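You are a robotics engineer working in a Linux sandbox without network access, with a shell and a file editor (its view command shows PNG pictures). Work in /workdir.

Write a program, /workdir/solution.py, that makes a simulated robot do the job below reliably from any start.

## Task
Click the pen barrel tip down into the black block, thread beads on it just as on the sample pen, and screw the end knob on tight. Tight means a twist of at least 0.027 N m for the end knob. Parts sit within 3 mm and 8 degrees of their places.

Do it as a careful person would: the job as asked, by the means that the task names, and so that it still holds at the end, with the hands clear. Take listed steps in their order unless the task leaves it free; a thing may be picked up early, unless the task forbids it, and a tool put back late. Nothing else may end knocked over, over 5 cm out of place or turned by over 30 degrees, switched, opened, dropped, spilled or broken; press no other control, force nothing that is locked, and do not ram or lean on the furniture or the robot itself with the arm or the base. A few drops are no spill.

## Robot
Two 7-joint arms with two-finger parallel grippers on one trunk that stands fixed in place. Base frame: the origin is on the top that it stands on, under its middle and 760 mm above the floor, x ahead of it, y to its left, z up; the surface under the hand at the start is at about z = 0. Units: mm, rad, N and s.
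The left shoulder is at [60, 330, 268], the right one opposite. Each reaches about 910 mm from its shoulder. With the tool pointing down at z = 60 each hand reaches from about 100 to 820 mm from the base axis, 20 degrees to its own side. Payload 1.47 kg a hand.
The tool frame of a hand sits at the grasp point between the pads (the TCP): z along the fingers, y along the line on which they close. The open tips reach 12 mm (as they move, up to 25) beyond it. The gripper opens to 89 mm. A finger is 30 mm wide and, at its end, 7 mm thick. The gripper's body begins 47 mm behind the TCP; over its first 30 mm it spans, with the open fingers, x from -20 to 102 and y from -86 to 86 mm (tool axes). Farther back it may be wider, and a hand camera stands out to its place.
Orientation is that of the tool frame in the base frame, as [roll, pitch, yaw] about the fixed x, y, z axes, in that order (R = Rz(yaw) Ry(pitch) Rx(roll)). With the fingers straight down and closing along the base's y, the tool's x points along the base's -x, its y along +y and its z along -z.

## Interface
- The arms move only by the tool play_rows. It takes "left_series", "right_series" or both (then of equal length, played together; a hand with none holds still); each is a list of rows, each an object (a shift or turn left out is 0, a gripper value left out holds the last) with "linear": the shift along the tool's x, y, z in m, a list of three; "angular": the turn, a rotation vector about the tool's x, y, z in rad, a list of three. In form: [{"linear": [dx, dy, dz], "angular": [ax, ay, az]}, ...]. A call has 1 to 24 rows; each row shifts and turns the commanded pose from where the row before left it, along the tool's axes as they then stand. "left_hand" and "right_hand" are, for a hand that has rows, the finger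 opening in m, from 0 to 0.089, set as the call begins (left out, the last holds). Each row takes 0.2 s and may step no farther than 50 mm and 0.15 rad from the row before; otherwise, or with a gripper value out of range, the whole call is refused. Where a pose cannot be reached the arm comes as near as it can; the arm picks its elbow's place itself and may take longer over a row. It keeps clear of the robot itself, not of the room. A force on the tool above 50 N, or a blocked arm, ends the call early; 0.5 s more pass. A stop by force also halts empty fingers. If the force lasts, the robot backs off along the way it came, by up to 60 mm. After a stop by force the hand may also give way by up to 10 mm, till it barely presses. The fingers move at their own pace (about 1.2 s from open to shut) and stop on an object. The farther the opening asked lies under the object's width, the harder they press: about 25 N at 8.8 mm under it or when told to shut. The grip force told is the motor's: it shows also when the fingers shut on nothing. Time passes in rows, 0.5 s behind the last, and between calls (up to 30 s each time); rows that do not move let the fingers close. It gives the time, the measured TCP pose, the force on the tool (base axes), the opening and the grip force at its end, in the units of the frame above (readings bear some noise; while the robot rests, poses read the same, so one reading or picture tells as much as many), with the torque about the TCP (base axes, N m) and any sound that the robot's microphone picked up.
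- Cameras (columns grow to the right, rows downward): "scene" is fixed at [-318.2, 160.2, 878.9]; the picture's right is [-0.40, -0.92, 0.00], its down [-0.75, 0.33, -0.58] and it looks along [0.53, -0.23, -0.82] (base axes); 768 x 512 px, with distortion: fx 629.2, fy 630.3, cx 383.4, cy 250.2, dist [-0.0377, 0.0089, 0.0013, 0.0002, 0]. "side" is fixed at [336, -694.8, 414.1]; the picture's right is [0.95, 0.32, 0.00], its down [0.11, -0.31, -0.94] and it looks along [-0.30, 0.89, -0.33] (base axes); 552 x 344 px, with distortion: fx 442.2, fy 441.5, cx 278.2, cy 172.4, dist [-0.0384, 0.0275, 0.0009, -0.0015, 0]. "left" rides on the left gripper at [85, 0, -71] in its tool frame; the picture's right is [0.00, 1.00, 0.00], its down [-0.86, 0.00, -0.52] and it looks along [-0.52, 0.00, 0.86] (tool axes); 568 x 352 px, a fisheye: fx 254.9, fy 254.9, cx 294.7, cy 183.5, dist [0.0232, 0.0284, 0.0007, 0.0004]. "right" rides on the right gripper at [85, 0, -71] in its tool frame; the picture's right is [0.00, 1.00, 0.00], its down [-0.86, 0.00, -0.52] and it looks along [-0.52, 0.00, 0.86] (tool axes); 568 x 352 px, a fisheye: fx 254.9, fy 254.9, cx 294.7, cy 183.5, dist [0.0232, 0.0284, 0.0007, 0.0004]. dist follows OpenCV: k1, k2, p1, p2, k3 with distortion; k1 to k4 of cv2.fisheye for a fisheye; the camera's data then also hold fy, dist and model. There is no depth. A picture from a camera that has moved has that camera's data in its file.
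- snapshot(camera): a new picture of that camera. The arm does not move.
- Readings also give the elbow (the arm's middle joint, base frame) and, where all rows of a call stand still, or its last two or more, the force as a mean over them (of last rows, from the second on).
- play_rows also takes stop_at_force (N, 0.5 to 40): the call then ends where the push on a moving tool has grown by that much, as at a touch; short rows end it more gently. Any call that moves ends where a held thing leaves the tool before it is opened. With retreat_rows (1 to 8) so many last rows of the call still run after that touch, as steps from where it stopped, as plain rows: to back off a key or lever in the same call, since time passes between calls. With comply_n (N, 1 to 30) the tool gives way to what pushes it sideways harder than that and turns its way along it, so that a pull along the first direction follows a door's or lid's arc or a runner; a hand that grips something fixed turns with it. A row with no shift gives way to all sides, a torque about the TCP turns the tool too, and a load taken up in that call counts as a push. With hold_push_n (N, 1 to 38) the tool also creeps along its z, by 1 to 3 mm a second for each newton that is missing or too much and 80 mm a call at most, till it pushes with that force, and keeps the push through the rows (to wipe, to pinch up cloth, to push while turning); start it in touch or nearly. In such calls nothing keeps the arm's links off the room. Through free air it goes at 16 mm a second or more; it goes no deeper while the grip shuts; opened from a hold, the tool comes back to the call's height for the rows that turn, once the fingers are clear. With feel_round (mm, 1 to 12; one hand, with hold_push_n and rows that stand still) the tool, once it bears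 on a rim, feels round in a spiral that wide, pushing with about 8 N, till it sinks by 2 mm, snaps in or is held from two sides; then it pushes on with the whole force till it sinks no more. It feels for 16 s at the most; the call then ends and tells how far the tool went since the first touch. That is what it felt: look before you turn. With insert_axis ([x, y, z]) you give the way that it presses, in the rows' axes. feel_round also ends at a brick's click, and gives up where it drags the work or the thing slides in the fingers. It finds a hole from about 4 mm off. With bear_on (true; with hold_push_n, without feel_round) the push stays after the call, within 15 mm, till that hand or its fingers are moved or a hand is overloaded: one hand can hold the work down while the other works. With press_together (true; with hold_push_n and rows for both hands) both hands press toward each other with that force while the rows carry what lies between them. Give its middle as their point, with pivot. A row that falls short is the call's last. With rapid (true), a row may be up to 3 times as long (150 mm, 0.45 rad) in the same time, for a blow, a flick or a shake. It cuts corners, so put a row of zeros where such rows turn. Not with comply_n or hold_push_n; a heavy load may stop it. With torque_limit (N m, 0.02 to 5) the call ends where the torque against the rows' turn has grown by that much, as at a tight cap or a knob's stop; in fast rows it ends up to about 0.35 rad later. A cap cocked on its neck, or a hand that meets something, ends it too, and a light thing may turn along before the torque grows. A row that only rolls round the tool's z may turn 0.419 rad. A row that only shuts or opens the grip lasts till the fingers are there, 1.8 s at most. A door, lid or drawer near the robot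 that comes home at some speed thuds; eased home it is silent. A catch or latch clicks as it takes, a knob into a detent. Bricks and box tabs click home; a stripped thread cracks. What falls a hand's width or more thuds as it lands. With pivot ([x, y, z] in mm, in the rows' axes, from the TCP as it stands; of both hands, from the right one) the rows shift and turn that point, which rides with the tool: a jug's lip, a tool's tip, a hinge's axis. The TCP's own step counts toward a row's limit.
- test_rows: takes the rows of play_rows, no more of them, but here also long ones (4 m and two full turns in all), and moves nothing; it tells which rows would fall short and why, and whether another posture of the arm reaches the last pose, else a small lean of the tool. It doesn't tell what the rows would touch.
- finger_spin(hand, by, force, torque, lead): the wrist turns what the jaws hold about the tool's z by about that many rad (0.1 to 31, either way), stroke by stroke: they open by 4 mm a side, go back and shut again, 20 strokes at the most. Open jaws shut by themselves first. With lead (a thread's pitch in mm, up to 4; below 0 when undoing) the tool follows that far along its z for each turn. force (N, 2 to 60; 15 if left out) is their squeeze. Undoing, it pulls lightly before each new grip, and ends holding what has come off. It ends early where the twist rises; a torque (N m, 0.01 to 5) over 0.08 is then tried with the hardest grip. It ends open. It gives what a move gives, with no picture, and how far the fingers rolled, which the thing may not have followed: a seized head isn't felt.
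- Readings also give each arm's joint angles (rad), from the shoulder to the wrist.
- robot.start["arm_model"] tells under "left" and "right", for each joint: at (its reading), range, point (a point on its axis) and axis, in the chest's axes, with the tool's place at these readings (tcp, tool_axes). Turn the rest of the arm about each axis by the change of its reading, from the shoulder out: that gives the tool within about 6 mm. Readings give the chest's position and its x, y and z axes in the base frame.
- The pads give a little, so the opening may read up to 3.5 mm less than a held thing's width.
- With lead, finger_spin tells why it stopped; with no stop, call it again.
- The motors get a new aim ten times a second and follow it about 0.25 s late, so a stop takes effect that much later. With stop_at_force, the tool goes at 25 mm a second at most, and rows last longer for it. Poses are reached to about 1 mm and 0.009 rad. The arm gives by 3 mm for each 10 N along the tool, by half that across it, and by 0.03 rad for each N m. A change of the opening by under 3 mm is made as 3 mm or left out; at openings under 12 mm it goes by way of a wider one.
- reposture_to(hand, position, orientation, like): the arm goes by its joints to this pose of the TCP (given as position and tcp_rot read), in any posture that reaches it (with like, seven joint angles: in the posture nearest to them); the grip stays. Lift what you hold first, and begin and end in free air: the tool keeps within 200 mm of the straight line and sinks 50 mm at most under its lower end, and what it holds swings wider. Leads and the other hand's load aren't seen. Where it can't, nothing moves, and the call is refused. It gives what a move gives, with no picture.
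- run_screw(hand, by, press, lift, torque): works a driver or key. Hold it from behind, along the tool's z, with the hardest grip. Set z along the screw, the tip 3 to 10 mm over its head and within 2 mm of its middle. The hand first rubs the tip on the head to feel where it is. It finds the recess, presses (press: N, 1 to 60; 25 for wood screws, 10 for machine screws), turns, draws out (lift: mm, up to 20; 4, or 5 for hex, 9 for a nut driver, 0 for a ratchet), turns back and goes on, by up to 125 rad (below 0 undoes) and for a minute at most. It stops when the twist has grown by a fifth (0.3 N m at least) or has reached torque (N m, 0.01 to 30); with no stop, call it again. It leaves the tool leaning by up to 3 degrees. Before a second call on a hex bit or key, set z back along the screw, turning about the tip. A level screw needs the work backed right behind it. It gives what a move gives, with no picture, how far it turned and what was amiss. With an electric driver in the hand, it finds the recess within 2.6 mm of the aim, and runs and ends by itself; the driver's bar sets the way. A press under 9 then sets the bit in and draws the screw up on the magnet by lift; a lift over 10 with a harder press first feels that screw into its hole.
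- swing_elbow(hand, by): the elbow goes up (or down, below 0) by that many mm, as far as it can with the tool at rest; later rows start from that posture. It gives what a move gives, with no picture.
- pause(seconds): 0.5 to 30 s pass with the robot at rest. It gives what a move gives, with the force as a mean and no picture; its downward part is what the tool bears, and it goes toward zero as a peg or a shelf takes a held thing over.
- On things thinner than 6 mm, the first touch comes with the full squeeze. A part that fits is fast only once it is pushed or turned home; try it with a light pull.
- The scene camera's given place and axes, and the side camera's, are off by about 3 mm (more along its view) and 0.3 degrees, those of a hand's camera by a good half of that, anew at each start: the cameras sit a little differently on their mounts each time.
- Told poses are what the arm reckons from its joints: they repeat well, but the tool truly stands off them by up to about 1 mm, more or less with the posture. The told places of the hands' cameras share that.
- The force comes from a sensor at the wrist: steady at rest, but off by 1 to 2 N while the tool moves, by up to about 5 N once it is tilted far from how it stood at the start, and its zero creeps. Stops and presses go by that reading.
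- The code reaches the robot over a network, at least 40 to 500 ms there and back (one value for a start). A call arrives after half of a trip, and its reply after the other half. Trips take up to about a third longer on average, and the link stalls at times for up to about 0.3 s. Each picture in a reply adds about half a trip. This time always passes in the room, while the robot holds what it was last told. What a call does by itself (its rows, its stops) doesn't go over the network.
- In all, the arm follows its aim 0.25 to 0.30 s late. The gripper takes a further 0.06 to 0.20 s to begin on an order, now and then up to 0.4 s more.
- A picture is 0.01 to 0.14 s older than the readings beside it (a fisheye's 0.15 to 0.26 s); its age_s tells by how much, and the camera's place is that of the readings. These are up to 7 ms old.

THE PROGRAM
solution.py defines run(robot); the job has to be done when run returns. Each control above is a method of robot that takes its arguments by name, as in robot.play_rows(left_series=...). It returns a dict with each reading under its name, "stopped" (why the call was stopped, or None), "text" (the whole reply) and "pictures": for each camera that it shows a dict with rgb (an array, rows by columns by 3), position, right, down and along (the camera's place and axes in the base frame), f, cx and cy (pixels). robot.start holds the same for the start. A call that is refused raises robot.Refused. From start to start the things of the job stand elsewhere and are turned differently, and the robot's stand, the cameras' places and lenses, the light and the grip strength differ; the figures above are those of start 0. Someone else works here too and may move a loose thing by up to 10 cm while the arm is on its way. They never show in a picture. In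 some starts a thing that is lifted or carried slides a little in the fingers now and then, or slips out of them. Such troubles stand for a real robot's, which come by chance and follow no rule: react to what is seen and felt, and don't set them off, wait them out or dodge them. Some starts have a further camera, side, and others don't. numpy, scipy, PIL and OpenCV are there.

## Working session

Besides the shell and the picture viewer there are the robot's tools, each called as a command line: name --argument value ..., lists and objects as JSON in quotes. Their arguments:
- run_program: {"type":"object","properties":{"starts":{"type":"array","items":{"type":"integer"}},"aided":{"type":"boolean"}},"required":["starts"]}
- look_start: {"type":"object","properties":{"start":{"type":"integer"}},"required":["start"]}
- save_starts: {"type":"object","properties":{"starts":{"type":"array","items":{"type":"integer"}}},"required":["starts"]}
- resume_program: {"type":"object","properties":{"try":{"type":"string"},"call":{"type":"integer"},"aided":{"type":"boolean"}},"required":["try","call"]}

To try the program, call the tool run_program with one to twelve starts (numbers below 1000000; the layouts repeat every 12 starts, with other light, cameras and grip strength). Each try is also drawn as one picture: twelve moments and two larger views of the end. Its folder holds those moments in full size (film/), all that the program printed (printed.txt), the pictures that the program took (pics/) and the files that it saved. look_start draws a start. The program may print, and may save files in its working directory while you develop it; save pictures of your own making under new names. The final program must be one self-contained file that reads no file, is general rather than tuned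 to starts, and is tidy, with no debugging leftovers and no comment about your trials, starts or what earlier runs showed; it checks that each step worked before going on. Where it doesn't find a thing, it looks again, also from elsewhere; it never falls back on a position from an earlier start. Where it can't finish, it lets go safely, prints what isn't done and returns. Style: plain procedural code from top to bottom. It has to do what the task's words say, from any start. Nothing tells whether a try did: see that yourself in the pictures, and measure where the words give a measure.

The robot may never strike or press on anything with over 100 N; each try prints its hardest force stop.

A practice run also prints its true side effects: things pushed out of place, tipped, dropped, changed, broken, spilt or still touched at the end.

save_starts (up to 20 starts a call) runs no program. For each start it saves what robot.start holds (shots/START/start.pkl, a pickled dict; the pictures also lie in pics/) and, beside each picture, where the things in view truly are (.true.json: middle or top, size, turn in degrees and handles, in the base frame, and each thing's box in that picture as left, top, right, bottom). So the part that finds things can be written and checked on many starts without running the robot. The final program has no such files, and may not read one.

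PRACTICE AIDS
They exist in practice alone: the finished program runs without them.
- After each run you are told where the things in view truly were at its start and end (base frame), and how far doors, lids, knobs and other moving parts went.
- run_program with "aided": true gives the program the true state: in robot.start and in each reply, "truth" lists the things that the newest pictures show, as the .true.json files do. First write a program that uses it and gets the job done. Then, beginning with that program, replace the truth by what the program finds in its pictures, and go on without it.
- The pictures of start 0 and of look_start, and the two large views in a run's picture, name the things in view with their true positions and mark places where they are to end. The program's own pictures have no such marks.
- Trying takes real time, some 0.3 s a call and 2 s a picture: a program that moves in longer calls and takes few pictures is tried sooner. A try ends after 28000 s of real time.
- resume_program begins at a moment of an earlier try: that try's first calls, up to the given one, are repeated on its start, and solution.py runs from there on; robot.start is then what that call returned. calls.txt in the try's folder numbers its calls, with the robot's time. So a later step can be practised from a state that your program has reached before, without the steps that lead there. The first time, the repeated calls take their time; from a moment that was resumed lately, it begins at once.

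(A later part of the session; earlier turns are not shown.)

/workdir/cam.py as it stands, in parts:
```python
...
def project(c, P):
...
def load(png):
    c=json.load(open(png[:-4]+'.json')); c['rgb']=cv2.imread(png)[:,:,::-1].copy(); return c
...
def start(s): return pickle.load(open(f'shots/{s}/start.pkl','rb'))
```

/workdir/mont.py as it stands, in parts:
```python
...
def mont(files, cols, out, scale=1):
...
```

```bash
cd /workdir; mkdir -p dev; cat > dev/base.py <<'E'
import numpy as np, cv2, json, pickle, time
from scipy.spatial.transform import Rotation as Rot
np.set_printoptions(precision=2,suppress=True,linewidth=160)
S={}
def note(r):
    S.update({k:v for k,v in r.items() if k!='pictures'}); return r
def pose(h):
    return np.array(S[h+'_position'],float), Rot.from_euler('xyz',S[h+'_tcp_rot']).as_matrix()
def tool(az,tilt=0.0):
    """camera side (tool x) toward azimuth az; tilt>0 swings the fingers toward the camera side (camera goes up)"""
    a=np.radians(az);t=np.radians(tilt)
    h=np.array([np.cos(a),np.sin(a),0]);up=np.array([0,0,1.])
    x=h*np.cos(t)+up*np.sin(t); z=h*np.sin(t)-up*np.cos(t)
    return np.stack([x,np.cross(z,x),z],1)
def rows_between(p0,R0,p1,R1,step=40,turn=0.14):
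    rv=Rot.from_matrix(R0.T@R1).as_rotvec()
    n=max(1,int(np.ceil(np.linalg.norm(p1-p0)/step)),int(np.ceil(np.linalg.norm(rv)/turn)))
    out=[];R=R0
    for i in range(n):
        out.append({'linear':(R.T@(p1-p0)/n/1000).tolist(),'angular':(rv/n).tolist()})
        R=R@Rot.from_rotvec(rv/n).as_matrix()
    return out
def move(robot,h,p,R=None,gap=None,step=40,**kw):
    p0,R0=pose(h); R=R0 if R is None else R; p=np.array(p,float)
    rows=rows_between(p0,R0,p,R,step)
    for i in range(0,len(rows),24):
        a={h+'_series':rows[i:i+24]}
        if gap is not None: a[h+'_hand']=gap/1000
        r=note(robot.play_rows(**a,**kw))
        if r['stopped']: print('STOP',r['stopped']);break
    q,Q=pose(h)
    print(h,'at',q,'err',q-p,np.degrees(Rot.from_matrix(Q@R.T).as_rotvec()),'F',S[h+'_force'],'gap',S[h+'_finger_gap'],'t',S['time_s'],list(r.get('pictures',{})),S[h+'_joint angles'])
    return r
def snap(robot,c):
    return note(robot.snapshot(camera=c))['pictures'][c]
E
cat > dev/e1.py <<'E'
def run(robot):
    note(robot.start)
    print([m for m in dir(robot) if not m.startswith('_')])
    r=move(robot,'right',[400,0,300],tool(180)); print(r['text']); print(r.keys())
    p0,R0=pose('right')
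    r=robot.test_rows(right_series=rows_between(p0,R0,np.array([50,0,300.]),R0)); print(r)
    r=robot.test_rows(right_series=rows_between(p0,R0,np.array([250,0,300.]),R0)); print(r)
    move(robot,'right',[330,-50,300],tool(-90))
    move(robot,'right',[250,-50,250],tool(0))
    snap(robot,'right')
    move(robot,'right',[150,0,110],tool(0),gap=25)
    snap(robot,'right');snap(robot,'scene');snap(robot,'side')
    move(robot,'right',[150,0,70],tool(0))
    snap(robot,'right')
    move(robot,'right',[150,0,150],tool(0))
    move(robot,'right',[93,-114,100],tool(10))
    snap(robot,'right')
    move(robot,'right',[70,-130,50],tool(10))
    snap(robot,'right');snap(robot,'scene');snap(robot,'side')
    move(robot,'right',[150,-50,250],tool(0))
    move(robot,'right',[100,150,250],tool(-20))
    snap(robot,'right')
    move(robot,'right',[82,150,230],tool(-90))
    move(robot,'right',[82,180,70],tool(-90))
    snap(robot,'right');snap(robot,'scene');snap(robot,'side')
    move(robot,'right',[82,180,35],tool(-90))
    snap(robot,'right')
E
cat dev/base.py dev/e1.py > solution.py
```

```text
(no output)
```

run_program --starts '[0]'

```text
start 0: the program ran to its end; ended at 30 s after 29 calls; force stops 0; side effects: none; picture: runs/002_start0/film.png
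truly, at the start (base frame, mm): steel pen block middle [164.0, 2.0, 24.0], turned -104.0 degrees; round bead middle [79.0, 159.0, 12.0], turned -94.0 degrees; spacer bead middle [42.0, 246.0, 9.0], turned -94.0 degrees; round bead middle [125.0, 198.0, 12.0], turned -94.0 degrees; spacer bead middle [33.0, 121.0, 9.0], turned -94.0 degrees; round bead middle [85.0, 243.0, 12.0], turned -94.0 degrees; spacer bead middle [122.0, 156.0, 9.0], turned -94.0 degrees; round bead middle [39.0, 204.0, 12.0], turned -94.0 degrees; spacer bead middle [76.0, 118.0, 9.0], turned -94.0 degrees; round bead middle [118.0, 114.0, 12.0], turned -94.0 degrees; pen barrel middle [93.0, -114.0, 20.0], turned -144.0 degrees; end knob middle [82.0, 201.0, 13.0], turned -94.0 degrees; beaded pen middle [481.0, 70.0, 13.0], turned -108.0 degrees; mesh gift bag middle [499.0, 43.0, 1.0], turned -90.0 degrees; rainbow slider bag middle [550.0, 50.0, 7.0], turned -90.0 degrees; satin pouch middle [461.0, 30.0, 2.0], turned -90.0 degrees
truly, at the end (base frame, mm): steel pen block middle [164.0, 2.0, 24.0], turned -104.0 degrees; round bead middle [79.0, 159.0, 12.0], turned -94.0 degrees; spacer bead middle [42.0, 246.0, 9.0], turned -94.0 degrees; round bead middle [125.0, 198.0, 12.0], turned -94.0 degrees; spacer bead middle [33.0, 121.0, 9.0], turned -94.0 degrees; round bead middle [85.0, 243.0, 12.0], turned -94.0 degrees; spacer bead middle [122.0, 156.0, 9.0], turned -94.0 degrees; round bead middle [39.0, 204.0, 12.0], turned -94.0 degrees; spacer bead middle [76.0, 118.0, 9.0], turned -94.0 degrees; round bead middle [118.0, 114.0, 12.0], turned -94.0 degrees; pen barrel middle [93.0, -114.0, 20.0], turned -144.0 degrees; end knob middle [82.0, 201.0, 13.0], turned -94.0 degrees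; sample pen middle [202.0, 140.0, 100.0], turned -90.0 degrees; sample stand middle [203.0, 140.0, 24.0], turned -90.0 degrees; bead board middle [80.0, 180.0, 3.0], turned -94.0 degrees; flamingo pencil pouch flap middle [340.0, 72.0, 13.0], turned to -0.0 degrees (shut 0.0, open 40.0)
truly, parts that move: flamingo pencil pouch flap turns from 0 (shut) to 40 (open) degrees: -0 at the start, -0 to -0 on the way, -0 at the end
body; short by 4.0 mm and 0.0 rad; no clear posture reaches the last pose from here; it does with the tool turned by [-0.262, 0.0, 0.0] rad about the base axes)", 'right hand would fall short': "row 9 (row 9: the arm would meet the robot's body; short by 4.0 mm and 0.0 rad; no clear posture reaches the last pose from here; it does with the tool turned by [-0.262, 0.0, 0.0] rad about the base axes)", 'pictures': {}}
{'stopped': None, 'text': 'every row is in reach', 'every row is in reach': '', 'pictures': {}}
right at [330.1 -49.5 299.9] err [ 0.1  0.5 -0.1] [0.11 0.61 0.16] F [-0.6, 0.0, 0.3] gap 88.8 t 5.9 [] [2.534, -1.197, -0.983, 2.042, -0.934, 1.866, -3.065]
right at [309.5 -50.7 288.5] err [59.5 -0.7 38.5] [ -0.28   0.19 -69.33] F [-0.1, 0.1, 0.0] gap 88.8 t 7.7 [] [3.06, -1.775, -0.637, 2.046, -1.264, 2.485, -3.06]
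right at [307.  -50.3 286.2] err [157.  -50.3 176.2] [ -0.18   0.12 -68.7 ] F [0.2, 0.3, -0.3] gap 24.4 t 10.1 [] [3.058, -1.78, -0.642, 2.056, -1.262, 2.482, -3.063]
right at [304.6 -50.5 284.9] err [154.6 -50.5 214.9] [ -0.18   0.12 -68.7 ] F [-0.2, 0.0, 0.1] gap 24.4 t 13.0 [] [3.056, -1.782, -0.644, 2.065, -1.258, 2.478, -3.056]
right at [302.7 -49.7 284. ] err [152.7 -49.7 134. ] [ -0.28   0.19 -68.18] F [0.4, 0.1, 0.0] gap 24.4 t 14.8 [] [3.058, -1.784, -0.646, 2.068, -1.257, 2.477, -3.06]
right at [298.5 -51.5 281.9] err [205.5  62.5 181.9] [ -0.2    0.11 -77.09] F [0.1, 0.4, 0.4] gap 24.4 t 15.9 [] [3.056, -1.791, -0.648, 2.086, -1.248, 2.475, -3.063]
right at [294.2 -53.3 277.2] err [224.2  76.7 227.2] [ -0.3    0.16 -76.18] F [0.4, 0.1, 0.0] gap 24.4 t 17.7 [] [3.051, -1.806, -0.651, 2.108, -1.243, 2.471, -3.065]
right at [290.8 -53.8 277.2] err [140.8  -3.8  27.2] [ -0.18   0.12 -65.72] F [-0.1, -0.1, 0.1] gap 24.4 t 20.7 [] [3.051, -1.806, -0.651, 2.115, -1.234, 2.47, -3.063]
right at [285.4 -50.5 276.3] err [ 185.4 -200.5   26.3] [ -0.24   0.06 -45.2 ] F [0.4, 0.0, 0.2] gap 24.4 t 21.9 [] [3.06, -1.803, -0.658, 2.121, -1.23, 2.461, -3.056]
right at [104.7 126.9 235.4] err [ 22.7 -23.1   5.4] [-0.12  0.09  2.91] F [-0.1, 0.0, 0.2] gap 24.4 t 25.0 [] [3.063, -0.454, -1.412, 2.037, -0.476, 1.223, -2.92]
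right at [104.9 127.4 233. ] err [ 22.9 -52.6 163. ] [-0.12  0.2   3.02] F [0.0, 0.0, 0.1] gap 24.4 t 26.1 [] [3.058, -0.431, -1.419, 2.044, -0.454, 1.206, -2.937]
right at [104.8 127.4 233. ] err [ 22.8 -52.6 198. ] [-0.01  0.21  3.03] F [-0.1, -0.2, 0.1] gap 24.4 t 29.1 [] [3.056, -0.431, -1.419, 2.044, -0.456, 1.204, -2.937]
```

```bash
cd /workdir; ls runs/002_start0 runs/002_start0/*/; head -c 3500 runs/002_start0/printed.txt; echo; cat runs/002_start0/calls.txt | cut -c1-200 | head -20
```

```text
runs/002_start0:
calls.txt
film
film.png
pics
printed.txt
solution.py

runs/002_start0/film/:
00_0s.png
01_6s.png
02_6s.png
03_11s.png
04_16s.png
05_16s.png
06_19s.png
07_19s.png
08_25s.png
09_27s.png
10_27s.png
11_30s.png

runs/002_start0/pics/:
000_left.json
000_left.png
000_right.json
000_right.png
000_scene.json
000_scene.png
000_side.json
000_side.png
007_right.json
007_right.png
009_right.json
009_right.png
010_scene.json
010_scene.png
011_side.json
011_side.png
013_right.json
013_right.png
016_right.json
016_right.png
019_right.json
019_right.png
020_scene.json
020_scene.png
021_side.json
021_side.png
024_right.json
024_right.png
028_right.json
028_right.png
029_scene.json
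029_scene.png
030_side.json
030_side.png
032_right.json
032_right.png
['Refused', 'start']
right at [400.   -0.2 300.3] err [ 0.  -0.2  0.3] [ 0.09 -0.17  0.03] F [0.1, 0.2, 0.4] gap 88.8 t 1.6 [] [0.511, -0.023, 0.257, 1.859, 0.005, 1.302, -2.375]
time_s: 1.6
left_position: [330.4, 489.0, 355.1]
left_tcp_rot: [3.141, 0.0, -3.14]
left_force: [-0.1, 0.1, 0.2]
left_moment: [-0.01, -0.01, 0.0]
left_finger_gap: 88.8
left_finger_force: 0.1
left_joint angles: [-0.771, -0.562, 0.171, 2.182, 0.091, 1.517, 2.51]
left_elbow: [-14.1, 245.0, 542.9]
right_position: [400.0, -0.2, 300.3]
right_tcp_rot: [3.14, 0.003, -3.141]
right_force: [0.1, 0.2, 0.4]
right_moment: [-0.03, 0.02, -0.01]
right_finger_gap: 88.8
right_finger_force: 0.0
right_joint angles: [0.511, -0.023, 0.257, 1.859, 0.005, 1.302, -2.375]
right_elbow: [92.0, -296.9, 562.1]
right joints allow a turn about the tool's z of: [5.411, -0.524]
chest position: [-0.1, -0.0, 268.0]
chest axes: [[1.0, -0.0001, 0.0], [0.0001, 1.0, 0.0], [0.0, 0.0, 1.0]]
dict_keys(['stopped', 'text', 'time_s', 'left_position', 'left_tcp_rot', 'left_force', 'left_moment', 'left_finger_gap', 'left_finger_force', 'left_joint angles', 'left_elbow', 'right_position', 'right_tcp_rot', 'right_force', 'right_moment', 'right_finger_gap', 'right_finger_force', 'right_joint angles', 'right_elbow', "right joints allow a turn about the tool's z of", 'chest position', 'chest axes', 'pictures'])
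{'stopped': None, 'text': "right hand would fall short: row 9 (row 9: the arm would meet the robot's body; short by 4.0 mm and 0.0 rad; no clear posture reaches the last pose from here; it does with the tool turned by [-0.262, 0.0, 0.0] rad about the base axes)", 'right hand would fall short': "row 9 (row 9: the arm would meet the robot's body; short by 4.0 mm and 0.0 rad; no clear posture reaches the last pose from here; it does with the tool turned by [-0.262, 0.0, 0.0] rad about the base axes)", 'pictures': {}}
{'stopped': None, 'text': 'every row is in reach', 'every row is in reach': '', 'pictures': {}}
right at [330.1 -49.5 299.9] err [ 0.1  0.5 -0.1] [0.11 0.61 0.16] F [-0.6, 0.0, 0.3] gap 88.8 t 5.9 [] [2.534, -1.197, -0.983, 2.042, -0.934, 1.866, -3.065]
right at [309.5 -50.7 288.5] err [59.5 -0.7 38.5] [ -0.28   0.19 -69.33] F [-0.1, 0.1, 0.0] gap 88.8 t 7.7 [] [3.06, -1.775, -0.637, 2.046, -1.264, 2.485, -3.06]
right at [307.  -50.3 286.2] err [157.  -50.3 176.2] [ -0.18   0.12 -68.7 ] F [0.2, 0.3, -0.3] gap 24.4 t 10.1 [] [3.058, -1.78, -0.642, 2.056, -1.262, 2.482, -3.063]
right at [304.6 -50.5 284.9] err [154.6 -50.5 214.9] [ -0.18   0.12 -68.7 ] F [-0.2, 0.0, 0.1] gap 24.4 t 13.0 [] [3.056, -1.782, -0.644, 2.065, -1.258, 2.478, -3.056]
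right at [302.7 -49.7 284. ] err [152.7 -49.7 134. ] [ -0.28   0.19 -68.18] F [0.4, 0.1, 0.0] gap 24.4 t 14.8 [] [3.058, -1.784, -0.646, 2.068, -1.257, 2.477, -3.06]
right at [298.5 -51.5 281.9] err [205.5  62.5 181.9] [ -0.2    0.11 -77.09] F [0.1, 0.4, 0.4] gap 24.4 t 15.9 [] [3.056, -1.791, -0.648, 2.086, -1.248, 2.475, -3.063]
right at [294.2 -53.3 277.2] err [224.2  76.7 227.2] [ -0.3    0.16 -76.18] F [0.4, 0.1, 0.0] gap 24.4 t 17.7 [] [3.051, -1.806, -0.651, 2.108, -1.243, 2.471, -3.065]
right at [290.8 -53.8 277.2] err [140.8  -3.8  27.2] [ -0.18   0.12 -65.72] F [-0.1, -0.1, 0.1] gap 24.4 t 20.7 [] [3.051, -1.806, -0.651, 2.115, -1.234, 2.47, -3.063]
right at [285.4 -50.5 276.3] err [ 185.4 -200.5   26.3] [ -0.24   0.06 -45.2 ] F [0.4, 0.0, 0.2] gap 24.4 t 21.9 [] [3.06, -1.803, -0.658, 2.121, -1.23, 2.461, -3.056]
right at [104.7 126.9 235.4] err [ 22.
1 1.6 s play_rows
2 2.0 s test_rows
3 2.4 s test_rows
4 5.9 s play_rows
5 7.7 s play_rows
6 8.1 s snapshot
7 10.1 s play_rows
8 10.5 s snapshot
9 11.1 s snapshot
10 11.7 s snapshot
11 13.0 s play_rows
12 13.4 s snapshot
13 14.8 s play_rows
14 15.9 s play_rows
15 16.4 s snapshot
16 17.7 s play_rows
17 18.1 s snapshot
18 18.7 s snapshot
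19 19.3 s snapshot
20 20.7 s play_rows
```

View /workdir/runs/002_start0/film.png

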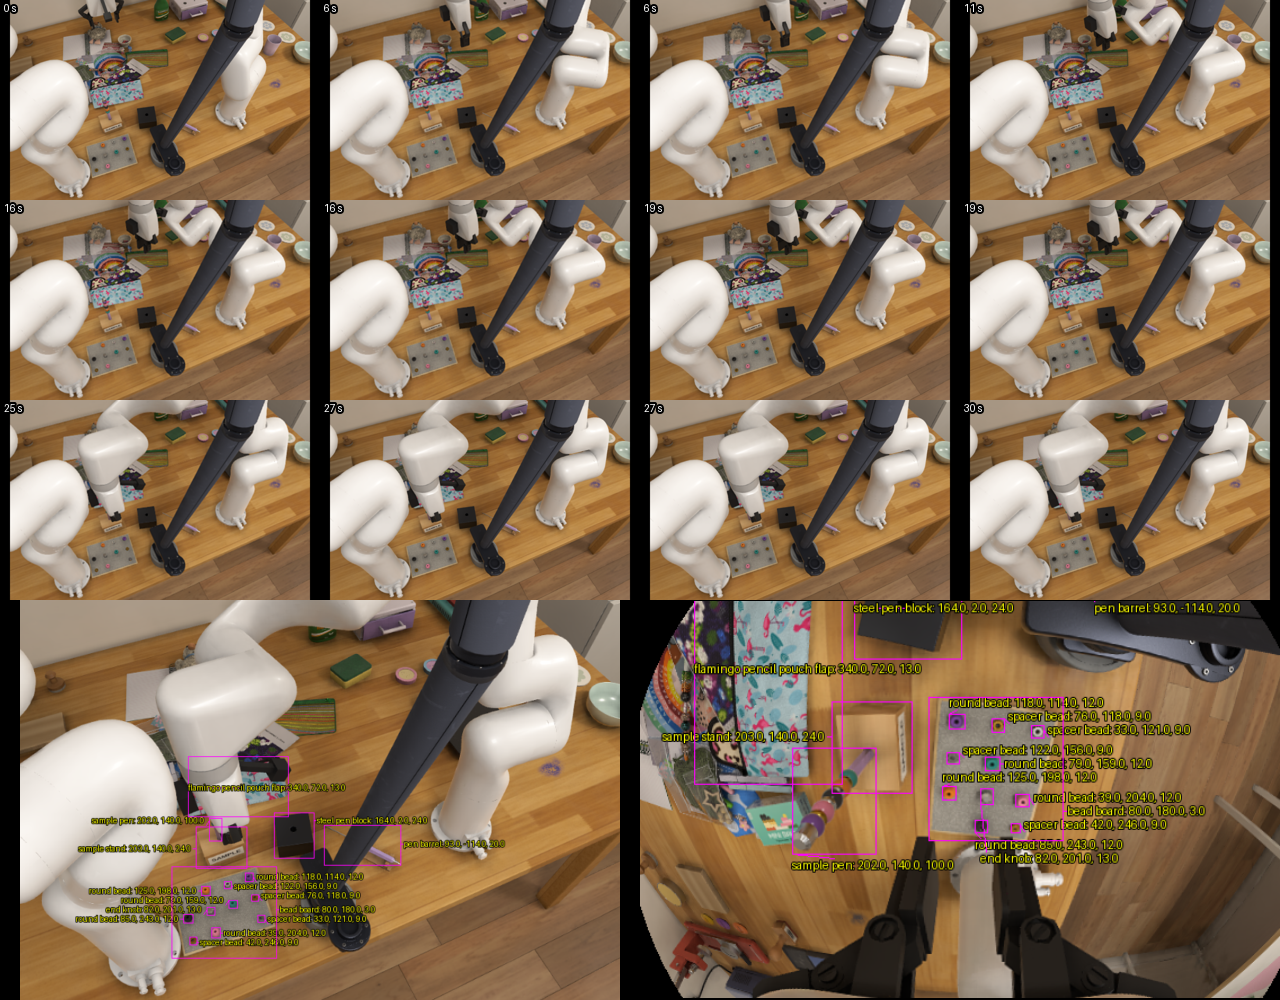

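```bash
cd /workdir; cat > dev/kin0.py <<'E'
import numpy as np
from scipy.spatial.transform import Rotation as Rot
PT=np.array([[0,0,0],[0,0,0],[0,0,293],[52.5,0,293],[-25,0,635.5],[-25,0,635.5],[-101,0,732.5]],float)
def frames(h,q):
    sg=1 if h=='right' else -1
    R=np.eye(3);t=np.array([60,-330*sg,268.]);out=[(R,t)]
    for i in range(7):
        a=np.array([0,0,sg]) if i%2==0 else np.array([0,1,0])
        r=Rot.from_rotvec(a*q[i]).as_matrix()
        t=t+R@(PT[i]-r@PT[i]);R=R@r;out.append((R,t))
    return out
def fk(h,q):
    R,t=frames(h,q)[-1]
    return R@np.array([-101,0,882.3])+t, R@np.diag([-1.,-1,1])
# link, x,y,z,r (right arm, zero configuration)
SPH=[(0,0,0,-230,44),(0,0,0,-190,44),(0,0,0,-150,44),(1,0,0,-110,44),(1,0,-10,-60,44),(1,0,-22,0,46),
 (2,0,25,0,46),(2,0,70,0,46),(2,0,70,50,44),(2,0,60,95,44),(2,0,15,110,46),(2,0,0,150,44),
 (3,0,0,190,44),(3,10,-5,235,44),(3,52.5,-20,293,46),
 (4,52.5,25,293,44),(4,52.5,70,293,44),(4,25,65,340,42),(4,-10,45,380,42),(4,-25,5,410,42),(4,-25,0,450,40),
 (5,-25,0,490,40),(5,-25,-20,530,40),(5,-25,-50,570,36),(5,-25,-65,605,34),(5,-25,-60,635.5,38),
 (6,-25,-10,635.5,40),(6,-25,25,635.5,40),(6,-65,0,640,40),(6,-101,0,640,40),(6,-101,0,690,40),(7,-101,0,730,40)]
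def spheres(h,q):
    F=frames(h,q);sg=1 if h=='right' else -1
    return np.array([np.r_[F[l][0]@np.array([x,y*sg,z])+F[l][1],r] for l,x,y,z,r in SPH])
E
cat > dev/ov.py <<'E'
import sys; sys.path[:0]=['.','dev']
from cam import *; from kin0 import *; from mont import mont
def ov(c,qs,sc=1.5):
    im=cv2.resize(c['rgb'][:,:,::-1],None,fx=sc,fy=sc)
    cols=[(0,0,255),(0,255,0),(255,0,0),(0,255,255),(255,0,255),(255,255,0),(0,128,255),(0,255,0)]
    for h,q in qs.items():
        for s,l in zip(spheres(h,q),SPH):
            d=s[:3]-c['position']; L=np.linalg.norm(d); d/=L
            if d@c['along']<0.5: continue
            u=np.cross(d,[0,0,1]);u/=np.linalg.norm(u);v=np.cross(d,u)
            a=np.linspace(0,6.283,30)[:,None]
            cv2.polylines(im,[((project(c,s[:3]+s[3]*(np.cos(a)*u+np.sin(a)*v))+.5)*sc).astype(np.int32)],False,cols[l[0]],1)
    return im
E
cat > dev/e2.py <<'E'
def rep(robot,h,p,R,like=None):
    kw={} if like is None else {'like':list(map(float,like))}
    try:
        r=note(robot.reposture_to(hand=h,position=list(map(float,p)),orientation=Rot.from_matrix(R).as_euler('xyz').tolist(),**kw))
        print('rep',h,S[h+'_position'],S[h+'_joint angles'],S['time_s'],r['stopped'])
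    except robot.Refused as e: print('refused',e)
def shots(robot,cams):
    for c in cams: snap(robot,c)
    print('JOINTS',S['left_joint angles'],S['right_joint angles'],S['right_position'],S['right_tcp_rot'],S['right_finger_gap'])
def run(robot):
    note(robot.start)
    move(robot,'right',[400,0,300],tool(180))
    move(robot,'left',[420,480,300],tool(180))
    move(robot,'left',[420,480,300],tool(200,-30))
    move(robot,'left',[420,420,300],tool(270,0))
    move(robot,'left',[420,420,330],tool(270,60))
    move(robot,'left',[420,330,330],tool(270,110))
    shots(robot,['left','scene','side'])
    move(robot,'right',[400,0,300],tool(180),gap=25)
    move(robot,'right',[400,100,300],tool(180),gap=25)
    shots(robot,['left','scene','side'])
    move(robot,'right',[400,100,300],tool(90))
    shots(robot,['left','scene','side'])
    move(robot,'right',[400,100,300],tool(0))
    shots(robot,['left','scene','side'])
    move(robot,'right',[400,100,300],tool(-90))
    shots(robot,['left','scene','side'])
    move(robot,'right',[250,-50,250],tool(0))
    snap(robot,'right')
    move(robot,'right',[150,0,110],tool(0),gap=25)
    shots(robot,['right','scene','side'])
    move(robot,'right',[150,0,70],tool(0))
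    snap(robot,'right')
    move(robot,'right',[150,0,150],tool(0))
    move(robot,'right',[93,-114,100],tool(35))
    snap(robot,'right')
    move(robot,'right',[70,-130,50],tool(35))
    shots(robot,['right','scene','side'])
    move(robot,'right',[150,-50,250],tool(0))
    move(robot,'right',[82,150,230],tool(-90))
    move(robot,'right',[82,180,70],tool(-90))
    shots(robot,['right','scene','side'])
    move(robot,'right',[82,180,35],tool(-90))
    snap(robot,'right')
E
cat dev/base.py dev/e2.py > solution.py
```

```text
(no output)
```

run_program --starts '[0]'

```text
start 0: the program ran to its end; ended at 51 s after 49 calls; force stops 0; side effects: none; picture: runs/003_start0/film.png
truly, at the start (base frame, mm): steel pen block middle [164.0, 2.0, 24.0], turned -104.0 degrees; round bead middle [79.0, 159.0, 12.0], turned -94.0 degrees; spacer bead middle [42.0, 246.0, 9.0], turned -94.0 degrees; round bead middle [125.0, 198.0, 12.0], turned -94.0 degrees; spacer bead middle [33.0, 121.0, 9.0], turned -94.0 degrees; round bead middle [85.0, 243.0, 12.0], turned -94.0 degrees; spacer bead middle [122.0, 156.0, 9.0], turned -94.0 degrees; round bead middle [39.0, 204.0, 12.0], turned -94.0 degrees; spacer bead middle [76.0, 118.0, 9.0], turned -94.0 degrees; round bead middle [118.0, 114.0, 12.0], turned -94.0 degrees; pen barrel middle [93.0, -114.0, 20.0], turned -144.0 degrees; end knob middle [82.0, 201.0, 13.0], turned -94.0 degrees; beaded pen middle [481.0, 70.0, 13.0], turned -108.0 degrees; mesh gift bag middle [499.0, 43.0, 1.0], turned -90.0 degrees; rainbow slider bag middle [550.0, 50.0, 7.0], turned -90.0 degrees; satin pouch middle [461.0, 30.0, 2.0], turned -90.0 degrees
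truly, at the end (base frame, mm): steel pen block middle [164.0, 2.0, 24.0], turned -104.0 degrees; round bead middle [79.0, 159.0, 12.0], turned -94.0 degrees; spacer bead middle [42.0, 246.0, 9.0], turned -94.0 degrees; round bead middle [125.0, 198.0, 12.0], turned -94.0 degrees; spacer bead middle [33.0, 121.0, 9.0], turned -94.0 degrees; round bead middle [85.0, 243.0, 12.0], turned -94.0 degrees; spacer bead middle [122.0, 156.0, 9.0], turned -94.0 degrees; round bead middle [39.0, 204.0, 12.0], turned -94.0 degrees; spacer bead middle [76.0, 117.0, 9.0], turned -94.0 degrees; round bead middle [118.0, 114.0, 12.0], turned -94.0 degrees; pen barrel middle [93.0, -114.0, 20.0], turned -144.0 degrees; end knob middle [82.0, 201.0, 13.0], turned -94.0 degrees; sample pen middle [204.0, 142.0, 100.0], turned -91.0 degrees; flamingo pencil pouch zip slider middle [396.0, 169.0, 25.0], slid to 0.0 (shut 0.0, open 209.0); flamingo pencil pouch flap middle [340.0, 72.0, 13.0], turned to -0.0 degrees (shut 0.0, open 40.0); wrapped leopard purse middle [402.0, 138.0, 12.0], turned -90.0 degrees
truly, parts that move: flamingo pencil pouch flap turns from 0 (shut) to 40 (open) degrees: -0 at the start, -0 to -0 on the way, -0 at the end; flamingo pencil pouch zip slider slides from 0 (shut) to 209 (open) mm: 0 at the start, 0 to 0 on the way, 0 at the end
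.08, 1.37, -2.016] [400.2, 100.1, 300.4] [3.142, 0.0, 2.972] 24.8
right at [399.  100.7 299.7] err [-1.   0.7 -0.3] [ 0.23  0.2  -1.9 ] F [0.4, -0.2, 0.1] gap 24.8 t 28.5 [] [0.134, 1.443, 2.21, 1.424, -1.518, 2.217, -3.06]
JOINTS [-2.632, -1.456, 0.824, 1.862, 1.243, 2.704, 3.061] [0.134, 1.443, 2.21, 1.424, -1.518, 2.217, -3.06] [399.0, 100.7, 299.7] [3.138, 0.004, -1.604] 24.8
right at [399.8  98.9 298.6] err [149.8 148.9  48.6] [  0.02   0.34 -91.9 ] F [-0.1, -0.1, 0.2] gap 24.8 t 32.2 [] [0.143, 1.468, 2.236, 1.431, -1.546, 2.239, -3.06]
right at [399.8  98.9 298.7] err [249.8  98.9 188.7] [  0.02   0.34 -91.9 ] F [0.1, -0.1, 0.0] gap 24.8 t 34.0 [] [0.143, 1.468, 2.238, 1.431, -1.546, 2.239, -3.06]
JOINTS [-2.632, -1.456, 0.824, 1.862, 1.243, 2.704, 3.061] [0.143, 1.468, 2.238, 1.431, -1.546, 2.239, -3.06] [399.8, 98.9, 298.7] [3.138, 0.004, -1.604] 24.8
right at [398.3  97.5 296.7] err [248.3  97.5 226.7] [ -0.52   0.08 -91.39] F [0.0, 0.2, 0.3] gap 24.8 t 37.0 [] [0.141, 1.468, 2.234, 1.435, -1.539, 2.244, -3.063]
right at [397.   95.2 294.1] err [247.   95.2 144.1] [ -0.7    0.53 -91.39] F [-0.1, 0.2, 0.0] gap 24.4 t 38.9 [] [0.131, 1.48, 2.236, 1.45, -1.532, 2.241, -3.056]
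right at [395.7  94.8 293.3] err [302.7 208.8 193.3] [  -0.91    0.33 -125.87] F [0.3, -0.1, 0.2] gap 24.8 t 40.1 [] [0.152, 1.511, 2.274, 1.457, -1.571, 2.276, -3.06]
right at [395.6  93.6 293.3] err [325.6 223.6 243.3] [  -0.91    0.33 -125.87] F [0.4, 0.2, 0.2] gap 24.8 t 41.9 [] [0.148, 1.513, 2.274, 1.463, -1.569, 2.276, -3.058]
JOINTS [-2.632, -1.456, 0.824, 1.862, 1.243, 2.704, 3.061] [0.148, 1.513, 2.274, 1.463, -1.569, 2.276, -3.058] [395.6, 93.6, 293.3] [3.128, -0.002, -1.586] 24.8
right at [393.1  93.6 292.3] err [243.1 143.6  42.3] [ -0.7    0.52 -90.35] F [0.3, 0.0, 0.1] gap 24.8 t 44.9 [] [0.147, 1.517, 2.274, 1.473, -1.566, 2.276, -3.06]
right at [356.2 100.2 284.9] err [274.2 -49.8  54.9] [-0.11  0.78 -0.36] F [0.2, 0.1, 0.1] gap 24.4 t 46.3 [] [0.171, 1.56, 2.29, 1.566, -1.545, 2.288, -2.95]
right at [356.4 100.1 285. ] err [274.4 -79.9 215. ] [-0.11  0.78 -0.36] F [0.2, 0.1, 0.3] gap 24.4 t 47.4 [] [0.171, 1.56, 2.29, 1.564, -1.543, 2.288, -2.95]
JOINTS [-2.632, -1.456, 0.824, 1.862, 1.243, 2.704, 3.061] [0.171, 1.56, 2.29, 1.564, -1.543, 2.288, -2.95] [356.4, 100.1, 285.0] [3.128, -0.002, -1.577] 24.4
right at [356.4 100.1 285. ] err [274.4 -79.9 250. ] [-0.11  0.78 -0.36] F [0.2, -0.1, 0.2] gap 24.4 t 50.3 [] [0.171, 1.56, 2.29, 1.564, -1.543, 2.288, -2.95]
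```

```bash
cd /workdir; head -16 runs/003_start0/printed.txt | cut -c1-220; ls runs/003_start0/pics/*.png | xargs -n1 basename | tr '\n' ' '
```

```text
right at [399.5  -0.3 300. ] err [-0.5 -0.3  0. ] [ 0.09 -0.11  0.03] F [0.4, 0.2, 0.2] gap 88.8 t 1.6 [] [0.511, -0.024, 0.257, 1.861, 0.005, 1.3, -2.375]
left at [420.4 479.5 301.1] err [ 0.4 -0.5  1.1] [0.03 0.11 0.02] F [-0.3, 0.1, 0.0] gap 88.8 t 3.1 [] [-0.749, -0.316, 0.307, 2.136, 0.098, 1.311, 2.662]
left at [420.1 480.  299.5] err [ 0.1  0.  -0.5] [-0.01 -0.03 -0.1 ] F [-0.2, 0.0, -0.2] gap 88.8 t 5.1 [] [-0.723, -0.717, 0.279, 2.62, 0.367, 0.719, 2.812]
STOP stopped in row 9 (left hand): the arm was blocked (upper arm on something outside); the commanded pose is now the measured one
left at [420.3 438.5 300.4] err [ 0.3 18.5  0.4] [  7.89  -6.06 -18.43] F [-0.5, 0.2, 0.0] gap 88.8 t 7.8 [] [-2.183, -1.628, 0.756, 2.189, 1.189, 2.103, 3.074]
left at [419.7 429.  317.2] err [ -0.3   9.  -12.8] [32.95 -7.45 -6.84] F [0.0, -0.2, 0.1] gap 88.8 t 9.8 [] [-2.635, -1.456, 0.824, 1.859, 1.241, 2.702, 3.06]
left at [419.5 428.5 316.8] err [ -0.5  98.5 -13.2] [ 82.75 -10.42  -3.34] F [-0.1, 0.1, 0.1] gap 88.8 t 11.0 [] [-2.634, -1.456, 0.824, 1.862, 1.241, 2.702, 3.058]
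JOINTS [-2.634, -1.456, 0.824, 1.862, 1.241, 2.702, 3.058] [0.511, -0.021, 0.257, 1.859, 0.005, 1.302, -2.375] [399.9, -0.1, 299.6] [-3.141, 0.002, -3.141] 88.8
right at [399.9  -0.1 299.6] err [-0.1 -0.1 -0.4] [-0.03 -0.11  0.03] F [0.2, 0.4, -0.2] gap 24.4 t 14.5 [] [0.511, -0.021, 0.257, 1.859, 0.005, 1.302, -2.375]
right at [400.3 100.8 300.8] err [0.3 0.8 0.8] [-0.03 -0.    0.03] F [0.0, 0.1, 0.4] gap 24.8 t 16.1 [] [0.618, 0.257, 0.335, 1.525, -0.086, 1.374, -2.182]
JOINTS [-2.632, -1.456, 0.824, 1.862, 1.241, 2.702, 3.058] [0.618, 0.257, 0.335, 1.525, -0.086, 1.374, -2.182] [400.3, 100.8, 300.8] [-3.141, 0.0, -3.141] 24.8
right at [400.1 100.1 300.4] err [0.1 0.1 0.4] [ 0.06 -0.08 80.17] F [-0.1, 0.0, 0.2] gap 24.8 t 19.1 [] [0.63, 0.251, 0.319, 1.531, -0.08, 1.37, -2.016]
JOINTS [-2.632, -1.456, 0.824, 1.862, 1.241, 2.702, 3.06] [0.63, 0.251, 0.319, 1.531, -0.08, 1.37, -2.016] [400.1, 100.1, 300.4] [3.14, 0.0, 2.97] 24.8
right at [400.2 100.1 300.4] err [0.2 0.1 0.4] [  0.     0.03 170.28] F [-0.1, -0.1, 0.0] gap 24.8 t 22.2 [] [0.628, 0.251, 0.319, 1.531, -0.08, 1.37, -2.016]
JOINTS [-2.632, -1.456, 0.824, 1.862, 1.241, 2.702, 3.06] [0.628, 0.251, 0.319, 1.531, -0.08, 1.37, -2.016] [400.2, 100.1, 300.4] [3.142, 0.0, 2.972] 24.8
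right at [399.  100.7 299.7] err [-1.   0.7 -0.3] [ 0.23  0.2  -1.9 ] F [0.4, -0.2, 0.1] gap 24.8 t 28.5 [] [0.134, 1.443, 2.21, 1.424, -1.518, 2.217, -3.06]
000_left.png 000_right.png 000_scene.png 000_side.png 009_left.png 010_scene.png 011_side.png 014_left.png 015_scene.png 016_side.png 018_left.png 019_scene.png 020_side.png 022_left.png 023_scene.png 024_side.png 027_left.png 028_scene.png 029_side.png 031_right.png 033_right.png 034_scene.png 035_side.png 037_right.png 040_right.png 043_right.png 044_scene.png 045_side.png 049_right.png 050_scene.png 051_side.png 053_right.png 
```

```bash
cd /workdir; python3 - <<'E'
import sys; sys.path[:0]=['.','dev']
from ov import *
P='runs/003_start0/pics/'
ql=[-2.632, -1.456, 0.824, 1.862, 1.241, 2.702, 3.058]
ims=[ov(load(P+'015_scene.png'),{'left':ql,'right':[0.618, 0.257, 0.335, 1.525, -0.086, 1.374, -2.182]},1.2),
 ov(load(P+'029_side.png'),{'left':ql,'right':[0.134, 1.443, 2.21, 1.424, -1.518, 2.217, -3.06]},1.67),
 ov(load(P+'028_scene.png'),{'left':ql,'right':[0.134, 1.443, 2.21, 1.424, -1.518, 2.217, -3.06]},1.2)]
d=start(18)
ims.append(ov(d['pictures']['scene'],{h:d[h+'_joint angles'] for h in ('left','right')},1.2))
mont(ims,2,'v/a.png')
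E
```

```text
(no output)
```

View /workdir/v/a.png

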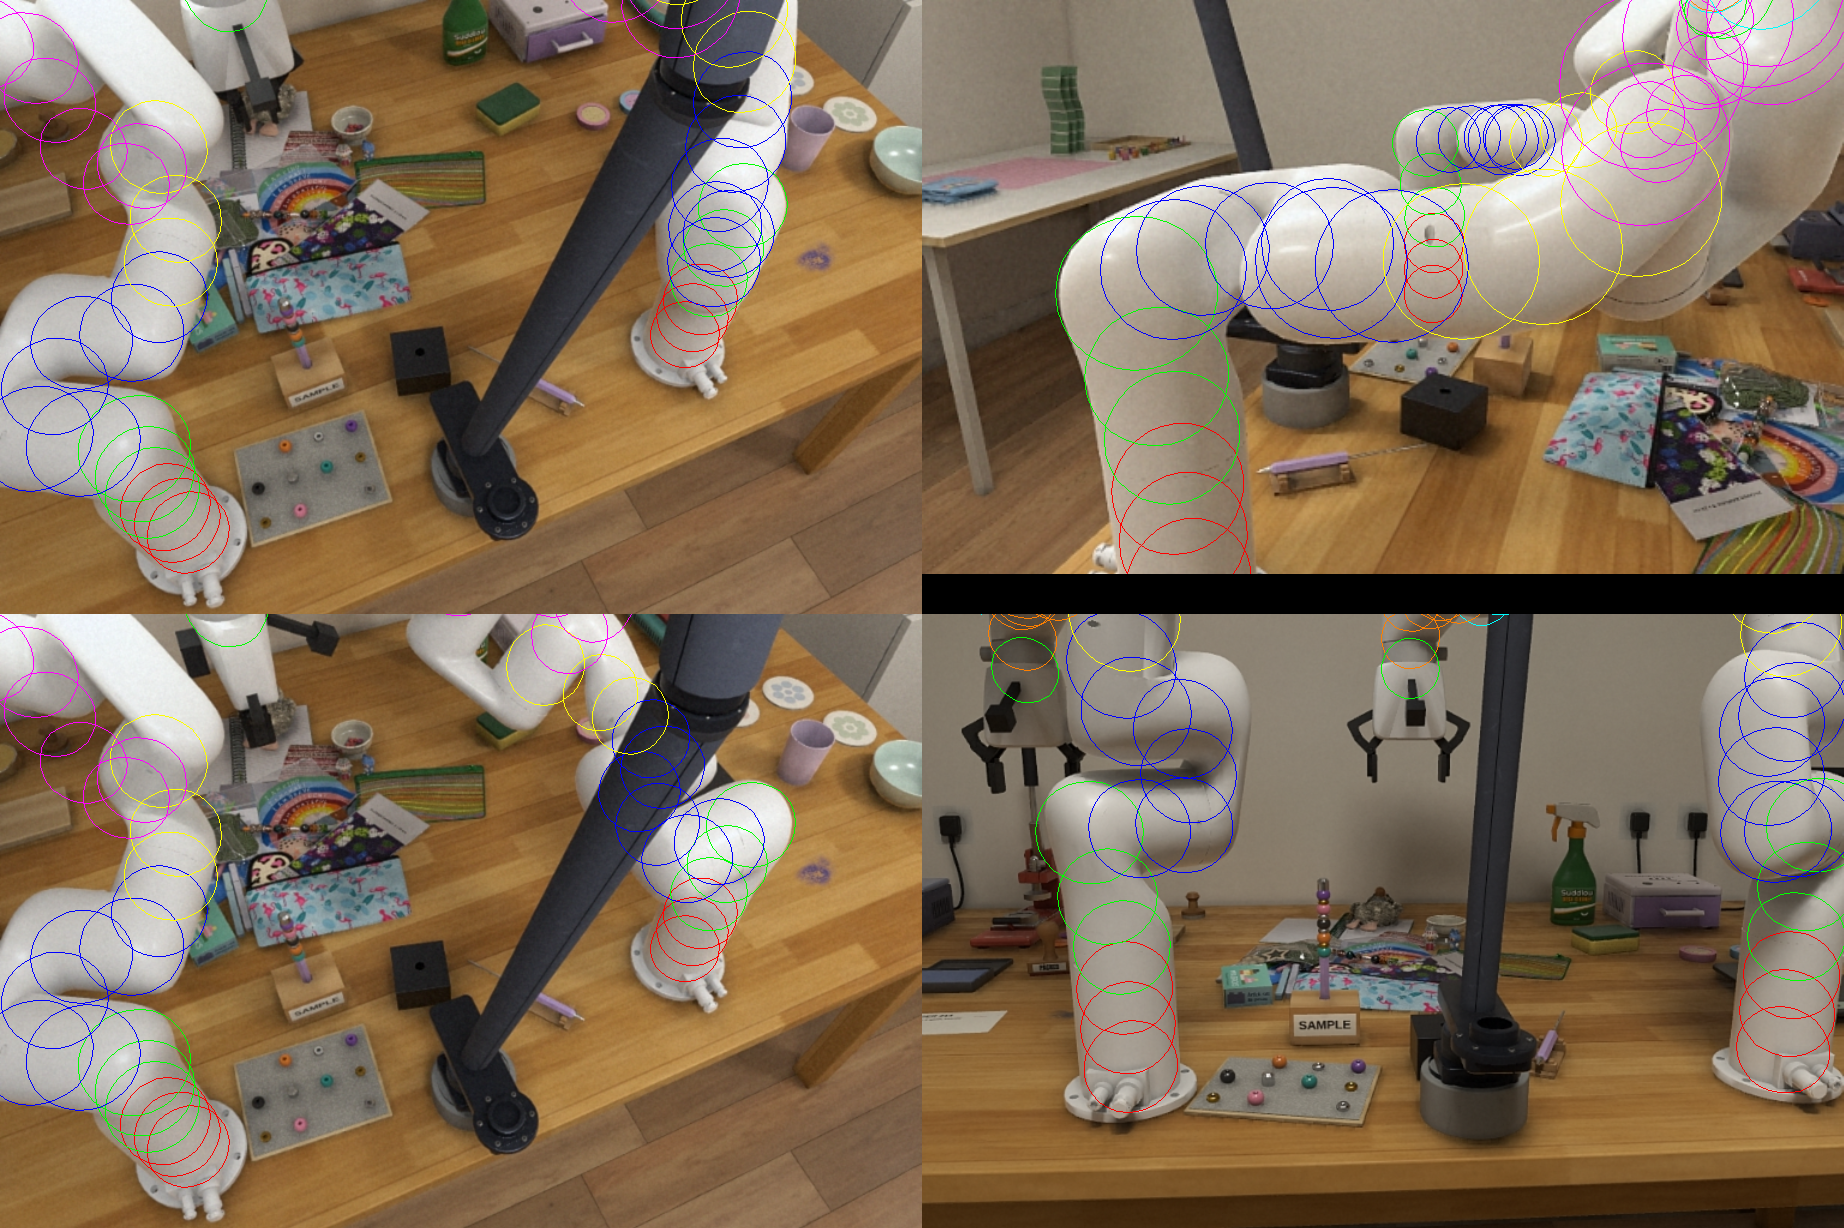

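```bash
cd /workdir; python3 - <<'E'
import re
s=open('dev/kin0.py').read()
a=s.index('SPH=');b=s.index('def spheres')
s=s[:a]+'''SPH=[(0,0,0,-230,44),(0,0,0,-190,44),(0,0,0,-150,44),(1,0,0,-110,44),(1,0,-10,-60,44),(1,0,-22,0,46),
 (2,0,25,0,46),(2,0,76,0,46),(2,0,78,55,46),(2,0,76,108,46),(2,0,38,108,46),(2,0,0,108,47),(2,0,0,150,46),
 (3,0,0,190,46),(3,15,5,235,44),(3,52.5,15,293,44),
 (4,52.5,-30,293,44),(4,52.5,-72,293,42),(4,25,-72,335,42),(4,-10,-68,380,42),(4,-25,-30,400,42),(4,-25,0,410,42),(4,-25,0,450,40),
 (5,-25,0,490,40),(5,-25,10,530,40),(5,-25,25,570,36),(5,-25,35,605,34),(5,-25,30,635.5,38),
 (6,-25,-10,635.5,40),(6,-25,-45,635.5,40),(6,-65,-20,640,40),(6,-101,0,640,40),(6,-101,0,690,40),(7,-101,0,730,40)]
'''+s[b:]
open('dev/kin0.py','w').write(s)
E
python3 - <<'E'
import sys; sys.path[:0]=['.','dev']
from ov import *
P='runs/003_start0/pics/'
ql=[-2.632, -1.456, 0.824, 1.862, 1.241, 2.702, 3.058]
ims=[ov(load(P+'014_left.png'),{'left':ql,'right':[0.618, 0.257, 0.335, 1.525, -0.086, 1.374, -2.182]},1.6),
 ov(load(P+'016_side.png'),{'left':ql,'right':[0.618, 0.257, 0.335, 1.525, -0.086, 1.374, -2.182]},1.67),
 ov(load(P+'050_scene.png'),{'left':ql,'right':[0.171, 1.56, 2.29, 1.564, -1.543, 2.288, -2.95]},1.2),
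 ov(load('runs/002_start0/pics/029_scene.png'),{'right':[3.056, -0.431, -1.419, 2.044, -0.456, 1.204, -2.937]},1.2),
 ov(load('runs/002_start0/pics/030_side.png'),{'right':[3.056, -0.431, -1.419, 2.044, -0.456, 1.204, -2.937]},1.67),
 ov(load('runs/002_start0/pics/011_side.png'),{'right':[3.058, -1.78, -0.642, 2.056, -1.262, 2.482, -3.063]},1.67),
 ]
mont(ims,2,'v/a.png')
E
```

```text
(no output)
```

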